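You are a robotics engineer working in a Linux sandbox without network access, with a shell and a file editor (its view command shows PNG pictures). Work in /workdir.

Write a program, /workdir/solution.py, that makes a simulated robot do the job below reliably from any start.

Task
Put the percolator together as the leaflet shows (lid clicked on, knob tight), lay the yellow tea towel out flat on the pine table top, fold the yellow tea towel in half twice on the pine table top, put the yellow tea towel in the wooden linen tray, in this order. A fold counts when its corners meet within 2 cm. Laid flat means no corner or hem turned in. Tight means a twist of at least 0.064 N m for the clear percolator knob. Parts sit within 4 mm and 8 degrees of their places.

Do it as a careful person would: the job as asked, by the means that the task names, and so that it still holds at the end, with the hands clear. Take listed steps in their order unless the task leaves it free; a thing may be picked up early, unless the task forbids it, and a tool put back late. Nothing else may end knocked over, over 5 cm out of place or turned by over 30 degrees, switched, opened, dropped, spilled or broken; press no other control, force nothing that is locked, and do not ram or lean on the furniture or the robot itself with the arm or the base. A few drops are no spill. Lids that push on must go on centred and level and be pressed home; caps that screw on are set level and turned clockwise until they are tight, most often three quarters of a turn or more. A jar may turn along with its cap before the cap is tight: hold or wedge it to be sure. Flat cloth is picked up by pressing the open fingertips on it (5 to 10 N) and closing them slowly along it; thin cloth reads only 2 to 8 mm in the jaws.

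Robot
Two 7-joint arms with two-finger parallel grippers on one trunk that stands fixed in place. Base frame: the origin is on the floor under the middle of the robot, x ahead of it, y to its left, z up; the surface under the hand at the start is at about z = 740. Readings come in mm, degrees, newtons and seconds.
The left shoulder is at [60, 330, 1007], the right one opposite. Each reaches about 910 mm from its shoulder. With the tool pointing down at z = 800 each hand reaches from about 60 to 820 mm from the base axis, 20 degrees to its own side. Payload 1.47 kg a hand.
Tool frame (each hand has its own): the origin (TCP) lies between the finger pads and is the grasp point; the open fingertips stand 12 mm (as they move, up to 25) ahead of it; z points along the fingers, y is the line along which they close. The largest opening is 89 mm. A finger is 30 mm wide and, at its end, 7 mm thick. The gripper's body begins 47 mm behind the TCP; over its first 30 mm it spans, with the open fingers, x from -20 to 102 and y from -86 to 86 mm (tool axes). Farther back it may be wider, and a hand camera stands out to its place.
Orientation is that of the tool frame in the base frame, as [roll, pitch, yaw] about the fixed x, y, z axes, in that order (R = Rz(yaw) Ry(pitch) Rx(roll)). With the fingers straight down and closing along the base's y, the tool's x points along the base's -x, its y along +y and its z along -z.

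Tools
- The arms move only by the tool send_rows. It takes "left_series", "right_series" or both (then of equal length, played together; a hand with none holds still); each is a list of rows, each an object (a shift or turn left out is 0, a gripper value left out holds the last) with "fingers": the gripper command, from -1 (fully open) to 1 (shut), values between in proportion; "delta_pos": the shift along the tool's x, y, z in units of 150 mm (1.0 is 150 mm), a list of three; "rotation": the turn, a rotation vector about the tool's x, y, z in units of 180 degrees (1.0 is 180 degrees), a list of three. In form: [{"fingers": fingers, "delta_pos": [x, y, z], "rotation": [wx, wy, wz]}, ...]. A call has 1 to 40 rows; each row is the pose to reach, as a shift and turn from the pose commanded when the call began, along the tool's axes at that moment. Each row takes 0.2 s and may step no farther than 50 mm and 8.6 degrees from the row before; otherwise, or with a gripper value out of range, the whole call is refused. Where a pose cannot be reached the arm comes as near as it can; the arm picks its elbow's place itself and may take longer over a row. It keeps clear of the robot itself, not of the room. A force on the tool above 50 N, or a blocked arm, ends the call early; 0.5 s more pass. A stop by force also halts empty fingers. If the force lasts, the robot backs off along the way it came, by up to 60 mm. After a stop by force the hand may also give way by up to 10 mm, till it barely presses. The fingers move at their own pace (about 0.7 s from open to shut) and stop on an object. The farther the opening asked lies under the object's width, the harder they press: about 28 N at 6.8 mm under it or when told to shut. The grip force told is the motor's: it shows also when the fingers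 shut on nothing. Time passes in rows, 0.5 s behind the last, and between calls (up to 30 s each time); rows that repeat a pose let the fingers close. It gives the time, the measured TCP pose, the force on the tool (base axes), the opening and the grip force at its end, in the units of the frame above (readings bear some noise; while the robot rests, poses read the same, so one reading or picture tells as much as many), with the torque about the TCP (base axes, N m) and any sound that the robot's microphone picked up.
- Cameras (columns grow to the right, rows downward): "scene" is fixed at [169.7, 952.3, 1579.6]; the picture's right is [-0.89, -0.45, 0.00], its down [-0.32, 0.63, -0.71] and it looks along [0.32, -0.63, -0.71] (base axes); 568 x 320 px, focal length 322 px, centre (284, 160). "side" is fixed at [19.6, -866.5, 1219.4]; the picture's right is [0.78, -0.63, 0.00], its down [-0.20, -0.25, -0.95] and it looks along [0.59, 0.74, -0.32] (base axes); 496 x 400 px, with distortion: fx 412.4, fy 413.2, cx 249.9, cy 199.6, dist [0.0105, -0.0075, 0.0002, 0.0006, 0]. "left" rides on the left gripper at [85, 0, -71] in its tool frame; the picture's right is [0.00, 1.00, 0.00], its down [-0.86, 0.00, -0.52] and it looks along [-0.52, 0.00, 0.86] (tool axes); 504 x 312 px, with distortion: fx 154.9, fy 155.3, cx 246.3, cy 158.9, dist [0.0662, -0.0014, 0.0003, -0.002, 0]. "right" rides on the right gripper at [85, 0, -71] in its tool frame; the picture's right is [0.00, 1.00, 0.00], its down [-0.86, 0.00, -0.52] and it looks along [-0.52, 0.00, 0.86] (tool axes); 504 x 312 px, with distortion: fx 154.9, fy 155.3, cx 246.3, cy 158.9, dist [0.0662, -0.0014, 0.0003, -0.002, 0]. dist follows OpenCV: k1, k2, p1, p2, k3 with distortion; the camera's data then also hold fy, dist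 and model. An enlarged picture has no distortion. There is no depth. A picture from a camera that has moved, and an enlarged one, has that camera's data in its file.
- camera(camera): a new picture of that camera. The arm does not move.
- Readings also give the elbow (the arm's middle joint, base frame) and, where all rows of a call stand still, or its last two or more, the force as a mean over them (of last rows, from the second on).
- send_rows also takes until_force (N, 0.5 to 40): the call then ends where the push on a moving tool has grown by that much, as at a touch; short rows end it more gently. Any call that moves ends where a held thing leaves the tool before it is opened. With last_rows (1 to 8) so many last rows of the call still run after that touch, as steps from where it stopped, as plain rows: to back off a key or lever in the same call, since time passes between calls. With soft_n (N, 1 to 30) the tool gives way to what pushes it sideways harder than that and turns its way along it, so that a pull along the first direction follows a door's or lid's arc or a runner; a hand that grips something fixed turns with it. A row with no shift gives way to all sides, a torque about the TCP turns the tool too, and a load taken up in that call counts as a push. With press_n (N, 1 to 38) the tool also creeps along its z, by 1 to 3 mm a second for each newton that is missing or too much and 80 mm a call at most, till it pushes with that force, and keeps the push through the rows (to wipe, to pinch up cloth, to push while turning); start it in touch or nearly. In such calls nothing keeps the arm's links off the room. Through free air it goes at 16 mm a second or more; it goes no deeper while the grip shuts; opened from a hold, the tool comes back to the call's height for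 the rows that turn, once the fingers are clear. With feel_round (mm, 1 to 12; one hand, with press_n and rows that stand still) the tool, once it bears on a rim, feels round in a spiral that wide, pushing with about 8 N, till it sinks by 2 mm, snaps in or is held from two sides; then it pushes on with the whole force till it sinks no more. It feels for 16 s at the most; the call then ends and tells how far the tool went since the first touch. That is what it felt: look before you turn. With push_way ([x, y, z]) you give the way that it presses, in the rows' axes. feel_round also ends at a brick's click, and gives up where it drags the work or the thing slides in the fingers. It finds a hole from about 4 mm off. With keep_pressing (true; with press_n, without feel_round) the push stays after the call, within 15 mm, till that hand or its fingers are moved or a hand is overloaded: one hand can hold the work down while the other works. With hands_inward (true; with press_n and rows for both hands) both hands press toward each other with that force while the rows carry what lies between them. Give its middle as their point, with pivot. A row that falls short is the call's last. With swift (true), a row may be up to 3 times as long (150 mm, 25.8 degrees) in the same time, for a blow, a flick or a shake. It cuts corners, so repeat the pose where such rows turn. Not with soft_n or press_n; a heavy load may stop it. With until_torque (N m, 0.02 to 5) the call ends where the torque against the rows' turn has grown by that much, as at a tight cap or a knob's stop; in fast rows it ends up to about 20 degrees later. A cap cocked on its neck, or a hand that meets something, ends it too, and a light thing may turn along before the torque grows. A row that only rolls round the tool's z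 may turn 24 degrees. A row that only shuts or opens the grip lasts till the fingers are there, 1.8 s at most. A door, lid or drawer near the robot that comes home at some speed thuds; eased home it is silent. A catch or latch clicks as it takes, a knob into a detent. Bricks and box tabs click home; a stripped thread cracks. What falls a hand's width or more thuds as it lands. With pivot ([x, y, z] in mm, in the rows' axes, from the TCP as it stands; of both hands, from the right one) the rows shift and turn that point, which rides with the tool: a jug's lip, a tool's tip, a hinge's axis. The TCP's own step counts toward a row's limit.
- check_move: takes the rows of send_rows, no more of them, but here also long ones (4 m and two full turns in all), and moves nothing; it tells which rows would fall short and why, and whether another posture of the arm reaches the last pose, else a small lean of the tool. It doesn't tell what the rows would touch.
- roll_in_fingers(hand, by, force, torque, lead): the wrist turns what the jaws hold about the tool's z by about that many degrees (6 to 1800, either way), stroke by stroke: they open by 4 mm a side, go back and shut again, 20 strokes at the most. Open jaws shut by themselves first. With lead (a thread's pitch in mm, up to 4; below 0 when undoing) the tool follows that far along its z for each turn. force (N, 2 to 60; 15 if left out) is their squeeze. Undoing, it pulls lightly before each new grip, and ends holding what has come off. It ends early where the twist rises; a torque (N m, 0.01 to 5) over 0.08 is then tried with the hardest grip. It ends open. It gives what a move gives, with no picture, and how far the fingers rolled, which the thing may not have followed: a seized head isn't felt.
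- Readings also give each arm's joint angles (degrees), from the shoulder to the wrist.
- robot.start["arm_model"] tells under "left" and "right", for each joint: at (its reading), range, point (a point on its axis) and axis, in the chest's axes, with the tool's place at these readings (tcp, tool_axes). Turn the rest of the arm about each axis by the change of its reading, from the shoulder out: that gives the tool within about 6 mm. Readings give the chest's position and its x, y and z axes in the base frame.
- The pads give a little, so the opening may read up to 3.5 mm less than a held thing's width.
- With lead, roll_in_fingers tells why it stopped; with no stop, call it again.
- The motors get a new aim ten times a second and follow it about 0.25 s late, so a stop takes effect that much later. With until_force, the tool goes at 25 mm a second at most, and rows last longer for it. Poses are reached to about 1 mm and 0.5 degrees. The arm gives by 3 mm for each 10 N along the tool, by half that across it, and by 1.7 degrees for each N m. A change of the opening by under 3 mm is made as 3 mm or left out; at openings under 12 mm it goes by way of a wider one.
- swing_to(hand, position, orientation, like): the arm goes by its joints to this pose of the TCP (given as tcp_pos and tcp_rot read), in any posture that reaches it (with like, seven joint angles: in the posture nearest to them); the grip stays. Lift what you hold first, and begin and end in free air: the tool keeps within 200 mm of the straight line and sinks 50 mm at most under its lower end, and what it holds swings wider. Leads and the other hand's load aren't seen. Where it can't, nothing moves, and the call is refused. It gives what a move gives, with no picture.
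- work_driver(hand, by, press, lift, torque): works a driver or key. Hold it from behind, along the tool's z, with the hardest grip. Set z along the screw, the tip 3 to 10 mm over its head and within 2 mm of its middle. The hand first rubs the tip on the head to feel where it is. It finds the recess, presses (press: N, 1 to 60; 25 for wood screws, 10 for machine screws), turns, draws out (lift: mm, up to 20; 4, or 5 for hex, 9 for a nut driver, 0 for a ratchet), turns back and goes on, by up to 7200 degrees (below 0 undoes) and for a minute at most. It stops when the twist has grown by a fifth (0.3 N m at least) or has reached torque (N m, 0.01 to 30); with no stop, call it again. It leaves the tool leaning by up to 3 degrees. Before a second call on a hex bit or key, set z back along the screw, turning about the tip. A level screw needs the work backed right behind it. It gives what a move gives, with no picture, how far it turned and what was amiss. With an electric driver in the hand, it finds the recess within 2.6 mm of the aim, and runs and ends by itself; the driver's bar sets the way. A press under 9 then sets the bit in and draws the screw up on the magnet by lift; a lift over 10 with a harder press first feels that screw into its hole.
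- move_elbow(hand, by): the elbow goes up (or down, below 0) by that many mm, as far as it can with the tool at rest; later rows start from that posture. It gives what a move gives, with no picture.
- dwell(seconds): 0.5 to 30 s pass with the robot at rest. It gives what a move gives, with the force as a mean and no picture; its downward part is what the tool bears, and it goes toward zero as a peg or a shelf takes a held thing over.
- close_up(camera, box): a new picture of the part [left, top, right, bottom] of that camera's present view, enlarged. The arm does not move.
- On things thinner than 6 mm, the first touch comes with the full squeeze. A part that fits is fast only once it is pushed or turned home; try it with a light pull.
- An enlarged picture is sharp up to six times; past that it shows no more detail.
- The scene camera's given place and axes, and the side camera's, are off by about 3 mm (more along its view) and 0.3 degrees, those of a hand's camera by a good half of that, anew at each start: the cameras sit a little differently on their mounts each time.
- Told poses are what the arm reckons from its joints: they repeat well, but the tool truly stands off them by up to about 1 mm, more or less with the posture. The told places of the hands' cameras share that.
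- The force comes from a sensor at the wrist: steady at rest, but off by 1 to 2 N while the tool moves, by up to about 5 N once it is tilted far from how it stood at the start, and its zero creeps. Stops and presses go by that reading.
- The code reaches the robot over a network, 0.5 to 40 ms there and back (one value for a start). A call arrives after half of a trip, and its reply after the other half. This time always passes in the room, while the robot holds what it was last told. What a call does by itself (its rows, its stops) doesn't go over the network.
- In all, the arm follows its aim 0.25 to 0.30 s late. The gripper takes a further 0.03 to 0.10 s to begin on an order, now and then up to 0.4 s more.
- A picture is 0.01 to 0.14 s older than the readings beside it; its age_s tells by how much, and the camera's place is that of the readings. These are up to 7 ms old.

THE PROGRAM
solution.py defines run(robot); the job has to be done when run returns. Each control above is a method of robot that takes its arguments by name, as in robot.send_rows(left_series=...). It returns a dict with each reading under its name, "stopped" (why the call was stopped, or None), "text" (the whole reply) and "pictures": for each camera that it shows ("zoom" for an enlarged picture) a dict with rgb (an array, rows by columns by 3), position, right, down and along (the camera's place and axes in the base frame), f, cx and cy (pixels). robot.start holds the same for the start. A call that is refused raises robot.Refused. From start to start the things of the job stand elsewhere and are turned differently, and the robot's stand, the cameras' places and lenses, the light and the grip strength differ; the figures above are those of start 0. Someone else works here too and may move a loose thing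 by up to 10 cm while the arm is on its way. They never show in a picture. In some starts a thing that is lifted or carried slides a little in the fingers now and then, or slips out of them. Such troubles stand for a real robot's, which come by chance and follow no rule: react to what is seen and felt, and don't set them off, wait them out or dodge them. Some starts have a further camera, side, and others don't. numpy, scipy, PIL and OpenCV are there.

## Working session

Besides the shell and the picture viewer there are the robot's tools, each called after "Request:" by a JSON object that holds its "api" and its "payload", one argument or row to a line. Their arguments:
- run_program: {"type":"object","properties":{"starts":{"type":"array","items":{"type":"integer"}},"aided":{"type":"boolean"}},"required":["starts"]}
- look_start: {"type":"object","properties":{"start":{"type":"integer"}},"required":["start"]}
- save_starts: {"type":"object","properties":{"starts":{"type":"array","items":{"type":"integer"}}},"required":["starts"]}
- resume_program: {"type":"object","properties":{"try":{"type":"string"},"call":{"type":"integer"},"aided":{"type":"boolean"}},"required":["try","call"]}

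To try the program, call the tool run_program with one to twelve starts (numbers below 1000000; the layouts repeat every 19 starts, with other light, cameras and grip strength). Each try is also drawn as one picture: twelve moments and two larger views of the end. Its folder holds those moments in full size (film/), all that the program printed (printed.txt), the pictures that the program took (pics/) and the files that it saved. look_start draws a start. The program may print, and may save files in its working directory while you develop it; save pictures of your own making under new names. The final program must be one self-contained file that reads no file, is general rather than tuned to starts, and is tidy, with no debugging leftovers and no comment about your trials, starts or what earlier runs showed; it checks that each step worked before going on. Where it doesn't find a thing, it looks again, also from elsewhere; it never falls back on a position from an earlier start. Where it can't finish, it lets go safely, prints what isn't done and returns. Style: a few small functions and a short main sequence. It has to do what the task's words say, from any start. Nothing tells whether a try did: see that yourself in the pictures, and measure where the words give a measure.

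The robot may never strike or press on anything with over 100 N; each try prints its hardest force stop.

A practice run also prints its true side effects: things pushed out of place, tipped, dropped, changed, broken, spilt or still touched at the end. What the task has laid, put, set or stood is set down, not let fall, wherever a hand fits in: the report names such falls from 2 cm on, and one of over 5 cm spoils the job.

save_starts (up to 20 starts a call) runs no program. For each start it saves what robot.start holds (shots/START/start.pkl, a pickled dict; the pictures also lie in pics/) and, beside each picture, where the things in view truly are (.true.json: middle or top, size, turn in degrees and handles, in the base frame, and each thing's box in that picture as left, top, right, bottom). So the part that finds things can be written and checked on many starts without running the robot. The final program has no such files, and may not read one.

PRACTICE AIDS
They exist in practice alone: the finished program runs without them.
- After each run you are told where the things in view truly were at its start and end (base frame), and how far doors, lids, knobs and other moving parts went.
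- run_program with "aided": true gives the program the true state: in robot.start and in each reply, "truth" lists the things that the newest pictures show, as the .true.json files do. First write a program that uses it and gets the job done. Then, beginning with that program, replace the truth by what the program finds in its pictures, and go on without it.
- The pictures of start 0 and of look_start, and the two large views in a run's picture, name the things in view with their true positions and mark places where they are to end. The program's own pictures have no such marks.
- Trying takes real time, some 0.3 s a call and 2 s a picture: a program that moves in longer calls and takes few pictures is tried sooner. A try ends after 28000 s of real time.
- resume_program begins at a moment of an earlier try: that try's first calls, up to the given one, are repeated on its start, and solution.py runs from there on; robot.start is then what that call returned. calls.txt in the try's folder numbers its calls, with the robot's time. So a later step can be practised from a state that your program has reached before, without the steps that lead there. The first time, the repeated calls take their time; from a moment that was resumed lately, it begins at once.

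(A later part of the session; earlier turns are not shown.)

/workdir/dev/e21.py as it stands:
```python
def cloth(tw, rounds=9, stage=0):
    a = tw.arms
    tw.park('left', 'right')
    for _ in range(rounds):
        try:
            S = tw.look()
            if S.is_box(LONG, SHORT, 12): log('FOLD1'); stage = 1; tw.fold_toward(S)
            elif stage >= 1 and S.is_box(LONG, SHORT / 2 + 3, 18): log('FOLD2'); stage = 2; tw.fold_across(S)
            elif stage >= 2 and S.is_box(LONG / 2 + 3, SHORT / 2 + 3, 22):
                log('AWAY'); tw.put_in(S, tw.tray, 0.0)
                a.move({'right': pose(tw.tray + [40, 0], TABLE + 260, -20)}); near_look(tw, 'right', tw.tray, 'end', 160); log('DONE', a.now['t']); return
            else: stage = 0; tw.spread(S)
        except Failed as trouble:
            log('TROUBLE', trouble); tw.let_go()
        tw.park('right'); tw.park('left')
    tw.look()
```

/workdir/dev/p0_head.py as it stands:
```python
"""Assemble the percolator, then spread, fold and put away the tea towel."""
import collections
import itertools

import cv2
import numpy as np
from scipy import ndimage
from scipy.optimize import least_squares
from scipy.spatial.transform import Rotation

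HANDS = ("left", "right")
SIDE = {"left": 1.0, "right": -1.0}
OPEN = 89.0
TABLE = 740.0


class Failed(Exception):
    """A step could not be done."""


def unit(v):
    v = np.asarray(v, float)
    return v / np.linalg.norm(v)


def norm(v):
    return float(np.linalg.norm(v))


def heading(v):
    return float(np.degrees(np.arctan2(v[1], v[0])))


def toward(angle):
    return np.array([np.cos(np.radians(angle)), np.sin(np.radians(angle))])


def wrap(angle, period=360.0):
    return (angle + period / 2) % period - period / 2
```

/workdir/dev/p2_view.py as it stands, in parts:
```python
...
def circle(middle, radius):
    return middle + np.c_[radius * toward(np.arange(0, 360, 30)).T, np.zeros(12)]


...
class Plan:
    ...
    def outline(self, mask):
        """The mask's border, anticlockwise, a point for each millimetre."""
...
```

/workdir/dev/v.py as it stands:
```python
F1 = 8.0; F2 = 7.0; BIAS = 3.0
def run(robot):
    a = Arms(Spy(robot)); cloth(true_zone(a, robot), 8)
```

View /workdir/m0.png

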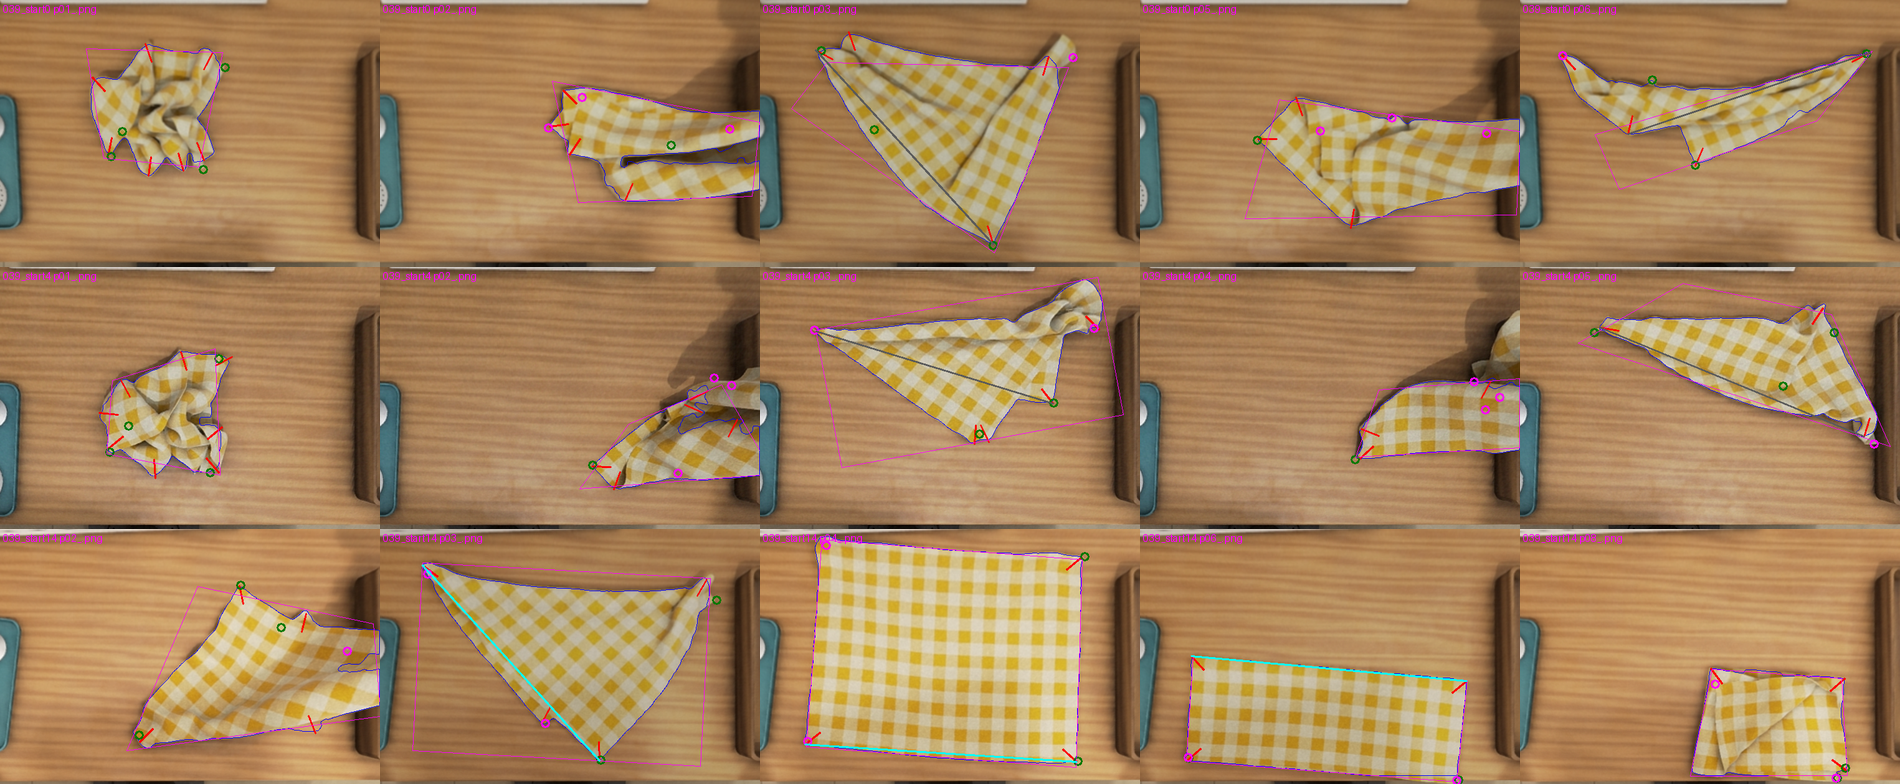

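```bash
cd /workdir; cat dev/t8.py; cat > dev/t10.py <<'EOF'
import sys,glob,numpy as np,cv2
sys.path.insert(0,'dev')
ns={}
exec(open('dev/p0_head.py').read()+open('dev/p2_view.py').read()+open('dev/p4_towel_see.py').read(),ns); ns['log']=lambda *a:0
class P(ns['Plan']):
    def __init__(s,d):
        s.rgb,s.seen,s.low,s.cell=d['rgb'],d['seen'],d['low'],1.0
        s.xy=np.stack(np.meshgrid(s.low[0]+np.arange(s.rgb.shape[0]),s.low[1]+np.arange(s.rgb.shape[1]),indexing='ij'),-1)
def sight(f):
    d=np.load(f); p=P(d); z=d['zone']
    return ns['Sight'](p,(p.xy[...,0]>z[0]+2)&(p.xy[...,0]<z[2]-2)),d
if __name__=='__main__':
    ims=[];n=0
    for f in sorted(sum([glob.glob(g) for g in sys.argv[1:]],[])):
        S,d=sight(f)
        for c in d['true']:
            if c[2]>765 or not (c[:2]>S.plan.low+5).all(): continue
            n+=1
            out=-cv2.pointPolygonTest(S.outline.astype(np.float32),c[:2].tolist(),True)
            if out>7:
                im=S.plan.rgb.copy(); q=(S.outline-S.plan.low).round().astype(int)[::3]; im[q[:,0],q[:,1]]=(0,0,255)
                i,j=(c[:2]-S.plan.low).astype(int); cv2.circle(im,(int(j),int(i)),2,(255,0,0),1)
                im=cv2.copyMakeBorder(im,50,50,50,50,0)[i:i+100,j:j+100][::-1,::-1,::-1]
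                im=cv2.resize(im,(230,230),interpolation=cv2.INTER_CUBIC); cv2.putText(im,f.split('start')[1][:-5]+' %d'%out,(2,12),0,0.45,(0,0,0),1); ims.append(im)
    print(n,len(ims)); ims=ims[:24]
    ims+= [np.zeros_like(ims[0])]*(-len(ims)%8)
    cv2.imwrite('m0.png',np.vstack([np.hstack(ims[k:k+8]) for k in range(0,len(ims),8)]))
EOF
python3 dev/t10.py 'runs/039_*/q*.npz'
```

```text
import sys,time; sys.path.insert(0,'/workdir/dev')
from off import *
g=ns('p0_head','p1_arms','p2_view','p4_towel_see')
ims=[]; w=int(sys.argv[1]); fs=sum([sorted(glob.glob(p)) for p in sys.argv[2:]],[])
for f in fs:
    P,al,tr=loadq(f,g); t=time.time(); S=g['Sight'](P,al); im=P.rgb.copy()
    px=lambda w: tuple(int(k) for k in (w[:2]-P.low)[::-1])
    cv2.polylines(im,[np.array([px(p) for p in S.outline])],True,(0,0,255),2)
    for t_ in S.tips: cv2.line(im,px(t_.point),px(t_.point+30*g['toward'](t_.inward)),(255,0,0),2)
    im=cv2.resize(im[::-1,::-1],(w,int(w*.68)),interpolation=cv2.INTER_AREA); cv2.putText(im,f[5:].replace('_start',':').replace('/q',':')[:10],(2,12),0,0.42,(0,0,0),1); ims.append(im)
print(time.time()-t); sheet(ims,1900//w)Traceback (most recent call last):
  File "/workdir/dev/t10.py", line 24, in <module>
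    im=cv2.resize(im,(230,230),interpolation=cv2.INTER_CUBIC); cv2.putText(im,f.split('start')[1][:-5]+' %d'%out,(2,12),0,0.45,(0,0,0),1); ims.append(im)
cv2.error: OpenCV(4.12.0) /io/opencv/modules/imgproc/src/resize.cpp:4208: error: (-215:Assertion failed) !ssize.empty() in function 'resize'
```

View /workdir/m0.png

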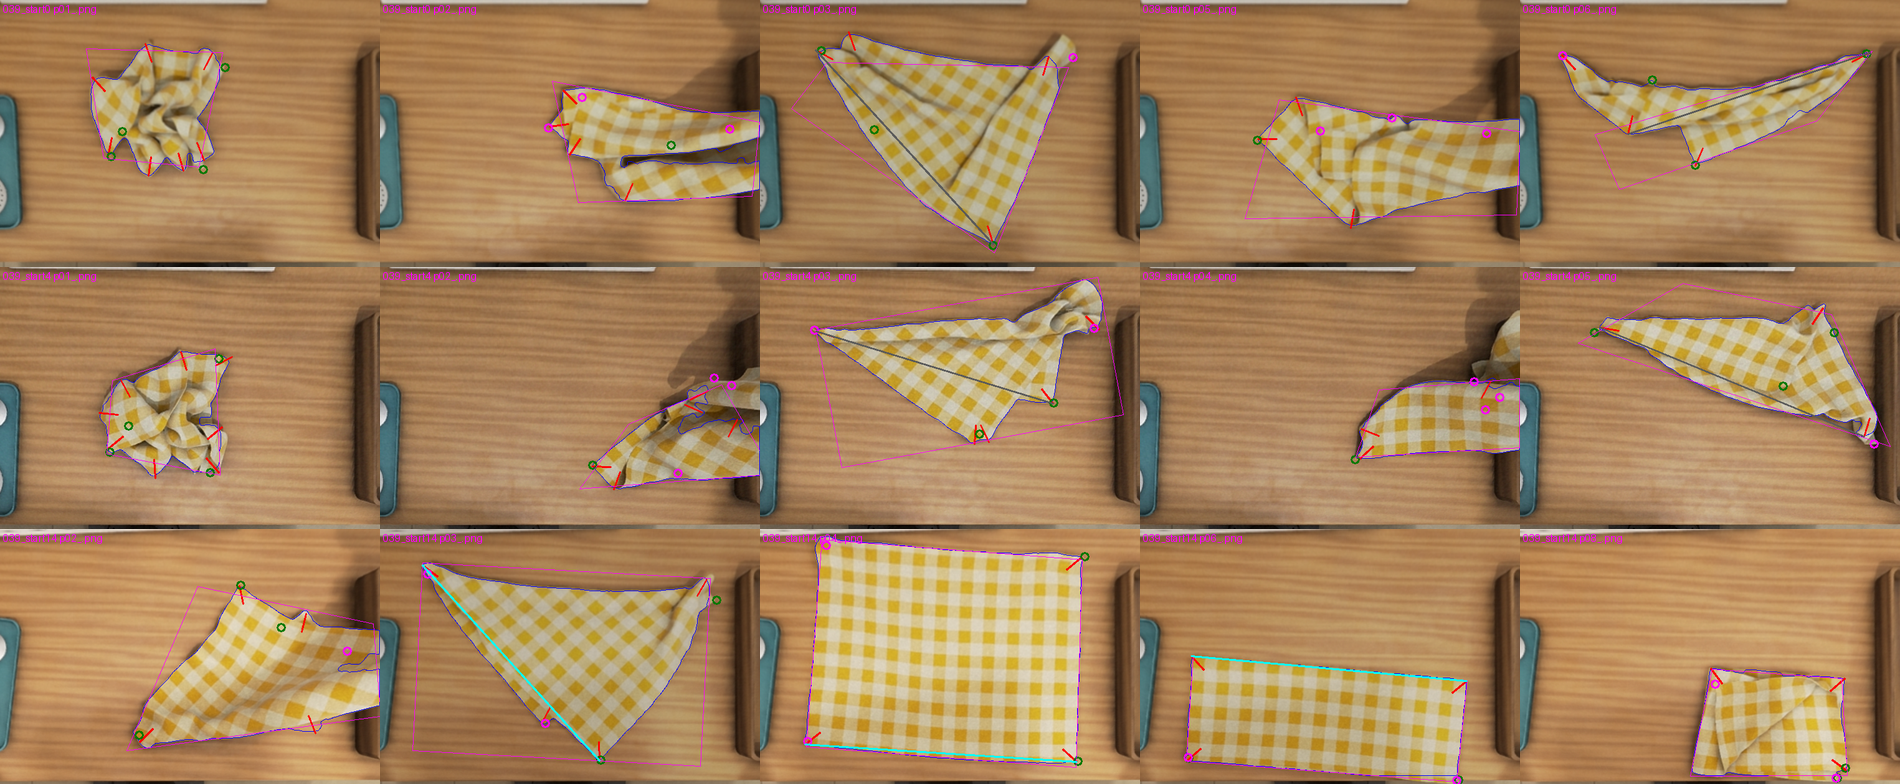

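```bash
cd /workdir; cat mk.sh; ls dev; wc -l dev/p*.py dev/tw.py dev/e21.py dev/v.py; cat dev/p0_head.py dev/p1_arms.py
```

```text
#!/bin/bash
cd /workdir/dev; cat p0_head.py p1_arms.py p2_view.py p3_parts_see.py p4_towel_see.py dbg.py "$@" > ../solution.py; cd ..; python3 -c "import solution"; date
dbg.py
e1.py
e10.py
e11.py
e12.py
e13.py
e14.py
e15.py
e16.py
e17.py
e18.py
e19.py
e2.py
e20.py
e21.py
e3.py
e4.py
e5.py
e6.py
e7.py
e8.py
e9.py
kin.py
lib0.py
mont.py
off.py
old_p6.py
p0_head.py
p1_arms.py
p2_view.py
p3_parts_see.py
p4_towel_see.py
p5_percolator.py
p6_towel.py
t1.py
t10.py
t2.py
t3.py
t4.py
t5.py
t6.py
t7.py
t8.py
t9.py
tw.py
v.py
   41 dev/p0_head.py
  162 dev/p1_arms.py
   97 dev/p2_view.py
   75 dev/p3_parts_see.py
  140 dev/p4_towel_see.py
  232 dev/p5_percolator.py
  262 dev/p6_towel.py
   66 dev/tw.py
   16 dev/e21.py
    3 dev/v.py
 1094 total
"""Assemble the percolator, then spread, fold and put away the tea towel."""
import collections
import itertools

import cv2
import numpy as np
from scipy import ndimage
from scipy.optimize import least_squares
from scipy.spatial.transform import Rotation

HANDS = ("left", "right")
SIDE = {"left": 1.0, "right": -1.0}
OPEN = 89.0
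TABLE = 740.0


class Failed(Exception):
    """A step could not be done."""


def unit(v):
    v = np.asarray(v, float)
    return v / np.linalg.norm(v)


def norm(v):
    return float(np.linalg.norm(v))


def heading(v):
    return float(np.degrees(np.arctan2(v[1], v[0])))


def toward(angle):
    return np.array([np.cos(np.radians(angle)), np.sin(np.radians(angle))])


def wrap(angle, period=360.0):
    return (angle + period / 2) % period - period / 2


# ---------------------------------------------------------------- moving the arms

def pose(xy, z, yaw, lean=(0.0, 0.0)):
    """A hand pose: place, turn about the vertical, and the way the fingers lean (degrees).

    At yaw 0 the fingers close along y and the camera is on the robot's side."""
    return np.array([xy[0], xy[1], z, yaw, lean[0], lean[1]], float)


def axes_of(p):
    lean = Rotation.from_rotvec([p[5], -p[4], 0.0], degrees=True)
    return (lean * Rotation.from_euler("z", p[3], degrees=True)).as_matrix() @ np.diag([-1.0, 1.0, -1.0])


def raised(p, dz):
    return p + [0, 0, dz, 0, 0, 0]


def shifted(p, xy):
    return p + [xy[0], xy[1], 0, 0, 0, 0]


def turned(p, angle):
    return p + [0, 0, 0, angle, 0, 0]


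def fingertip(gap):
    """How far the fingertips stand ahead of the TCP at this opening."""
    return 25.0 - 13.0 * ((gap - 10.0) / 79.0) ** 2


class Arms:
    """The robot's controls, with poses in the base frame."""

    def __init__(self, robot):
        self.robot = robot
        self.now = robot.dwell(seconds=0.5)
        self.shoulder = {h: np.array(self.now["chest position"][:2]) + [60.0, 330.0 * SIDE[h]] for h in HANDS}
        self.aim = {h: self.pose(h) for h in HANDS}
        self.camera_shift = {h: np.zeros(3) for h in HANDS}

    def axes(self, hand):
        return Rotation.from_euler("xyz", self.now[hand + "_tcp_rot"], degrees=True).as_matrix()

    def place(self, hand):
        return np.array(self.now[hand + "_tcp_pos"], float)

    def gap(self, hand):
        return self.now[hand + "_finger_gap"]

    def force(self, hand):
        return np.array(self.now[hand + "_contact_force"], float)

    def wrist(self, hand, xy, yaw):
        """The last joint's angle that this yaw takes with the elbow up."""
        return SIDE[hand] * (yaw - heading(np.asarray(xy[:2]) - self.shoulder[hand])) - 180.0

    def yaw_for(self, hand, xy, wrist):
        return SIDE[hand] * (wrist - self.wrist(hand, xy, 0.0))

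    def easy_yaw(self, hand, xy, yaw, period=360.0, wrist=0.0):
        """The yaw, give or take whole periods, that leaves the last joint nearest to `wrist`."""
        return yaw - SIDE[hand] * period * round((self.wrist(hand, xy, yaw) - wrist) / period)

    def pose(self, hand):
        axes, place = self.axes(hand), self.place(hand)
        flat = axes[:2, 2]
        lean = flat / max(norm(flat), 1e-9) * np.degrees(np.arctan2(norm(flat), -axes[2, 2]))
        yaw = heading(Rotation.from_rotvec([-lean[1], lean[0], 0], degrees=True).apply(-axes[:, 0]))
        return pose(place, place[2], self.easy_yaw(hand, place, yaw, wrist=self.now[hand + "_joint angles"][6]), lean)

    def call(self, control, hands, goals=None, **arguments):
        """Use a control, and keep track of the poses that the next rows will start from."""
        self.now = getattr(self.robot, control)(**arguments)
        if self.now["stopped"] and "as was ask" not in self.now["stopped"] and "torque" not in self.now["stopped"]: say(self, 'STOP ' + control)  #DBG
        for hand in hands:
            found = self.pose(hand)
            goal = goals[hand] if goals and not self.now["stopped"] else found
            self.aim[hand] = goal + 0.3 * (found - goal) if norm(found - goal) < 2.0 else found
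        return self.now["stopped"]

    def rows(self, hand, poses, gaps):
        place, axes = self.aim[hand][:3], axes_of(self.aim[hand])
        rows = []
        for p, gap in zip(poses, gaps):
            row = {"delta_pos": (axes.T @ (p[:3] - place) / 150.0).tolist(),
                   "rotation": (Rotation.from_matrix(axes.T @ axes_of(p)).as_rotvec() / np.pi).tolist()}
            if gap is not None:
                row["fingers"] = float(np.clip(1.0 - 2.0 * gap / OPEN, -1.0, 1.0))
            rows.append(row)
        return rows

    def trace(self, ways, speed, spin):
        """Cut each hand's way points into rows that the hands play together."""
        last = {h: self.aim[h] for h in ways}
        out = {h: [] for h in ways}
        for goals in zip(*ways.values()):
            steps = [g - last[h] for h, g in zip(ways, goals)]
            seconds = max(max(norm(s[:3]) / speed, (abs(s[3]) + norm(s[4:])) / spin) for s in steps)
            count = max(1, int(np.ceil(seconds / 0.2)))
            for h, s in zip(ways, steps):
                out[h] += [last[h] + s * k / count for k in range(1, count + 1)]
                last[h] = last[h] + s
        return {h: poses + poses[-1:] for h, poses in out.items()}

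    def move(self, ways, speed=220.0, gap=None, spin=40.0, **options):
        """Take one or both hands through their way points; returns why it stopped, or None."""
        poses = self.trace({h: np.atleast_2d(w) for h, w in ways.items()}, speed, spin)
        total = len(next(iter(poses.values())))
        size = int(np.ceil(total / np.ceil(total / 40)))
        for first in range(0, total, size):
            part = {h: p[first:first + size] for h, p in poses.items()}
            series = {h + "_series": self.rows(h, p, [gap] * size) for h, p in part.items()}
            if self.call("send_rows", part, {h: p[-1] for h, p in part.items()}, **series, **options):
                return self.now["stopped"]
            if any(norm(self.place(h) - p[-1][:3]) > 15 for h, p in part.items()):
                log('SHORT', [(h[0], self.place(h).astype(int), p[-1].astype(int)) for h, p in part.items()], [str(v)[8:90] for k, v in self.now.items() if 'reach' in k])  #DBG
                return "out of reach"
        return None

    def travel(self, goals, height, **options):
        """Go up to a safe height, across, and down to the goals."""
        def lifted(p):
            return raised(p, max(0.0, height - p[2]))
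        return self.move({h: [lifted(self.aim[h]), lifted(goal), goal] for h, goal in goals.items()}, **options)

    def fingers(self, hands, gaps, **options):
        gaps = np.atleast_1d(gaps)
        series = {h + "_series": self.rows(h, [self.aim[h]] * len(gaps), gaps) for h in hands}
        return self.call("send_rows", hands, None if options else self.aim, **series, **options)

    def work_fingers(self, strokes, press):
        """Open or shut slowly while pressing down; a stroke is (first gap, last gap, the hand's shift meanwhile)."""
        count = int(max(abs(last - first) for first, last, _ in strokes.values()) / 5)
        shares = np.clip(np.arange(count + 4) / count, 0, 1)
        series = {}
        for hand, (first, last, shift) in strokes.items():
            gaps = first + (last - first) * np.r_[0, shares[:-1]]
            series[hand + "_series"] = self.rows(hand, [shifted(self.aim[hand], share * shift) for share in shares],
                                                 np.where(gaps < 13, 0.0, gaps))
        self.call("send_rows", strokes, **series, press_n=press)

    def swing(self, hand, goal):
        """Go by the joints, and arrive with the elbow up."""
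        reach = heading(goal[:2] - self.shoulder[hand]) * -SIDE[hand]
        like = [reach, 5.0, 0.0, 105.0, 0.0, 75.0, float(np.clip(self.wrist(hand, goal, goal[3]), -170, 170))]
        turn = Rotation.from_matrix(axes_of(goal)).as_euler("xyz", degrees=True)
        self.call("swing_to", [hand], {hand: goal}, hand=hand, position=goal[:3].tolist(), orientation=turn.tolist(),
                  like=like)

    def wait(self, seconds):
        self.call("dwell", [], seconds=seconds)

    def picture(self, hand, points=None):
        """The hand camera's picture, or the part of it that shows these points, enlarged."""
        shift = self.axes(hand) @ self.camera_shift[hand]
        whole = View(self.robot.camera(camera=hand)["pictures"][hand], shift)
        if points is None:
            return whole
        return View(self.robot.close_up(camera=hand, box=whole.box_round(points))["pictures"]["zoom"], shift)
```

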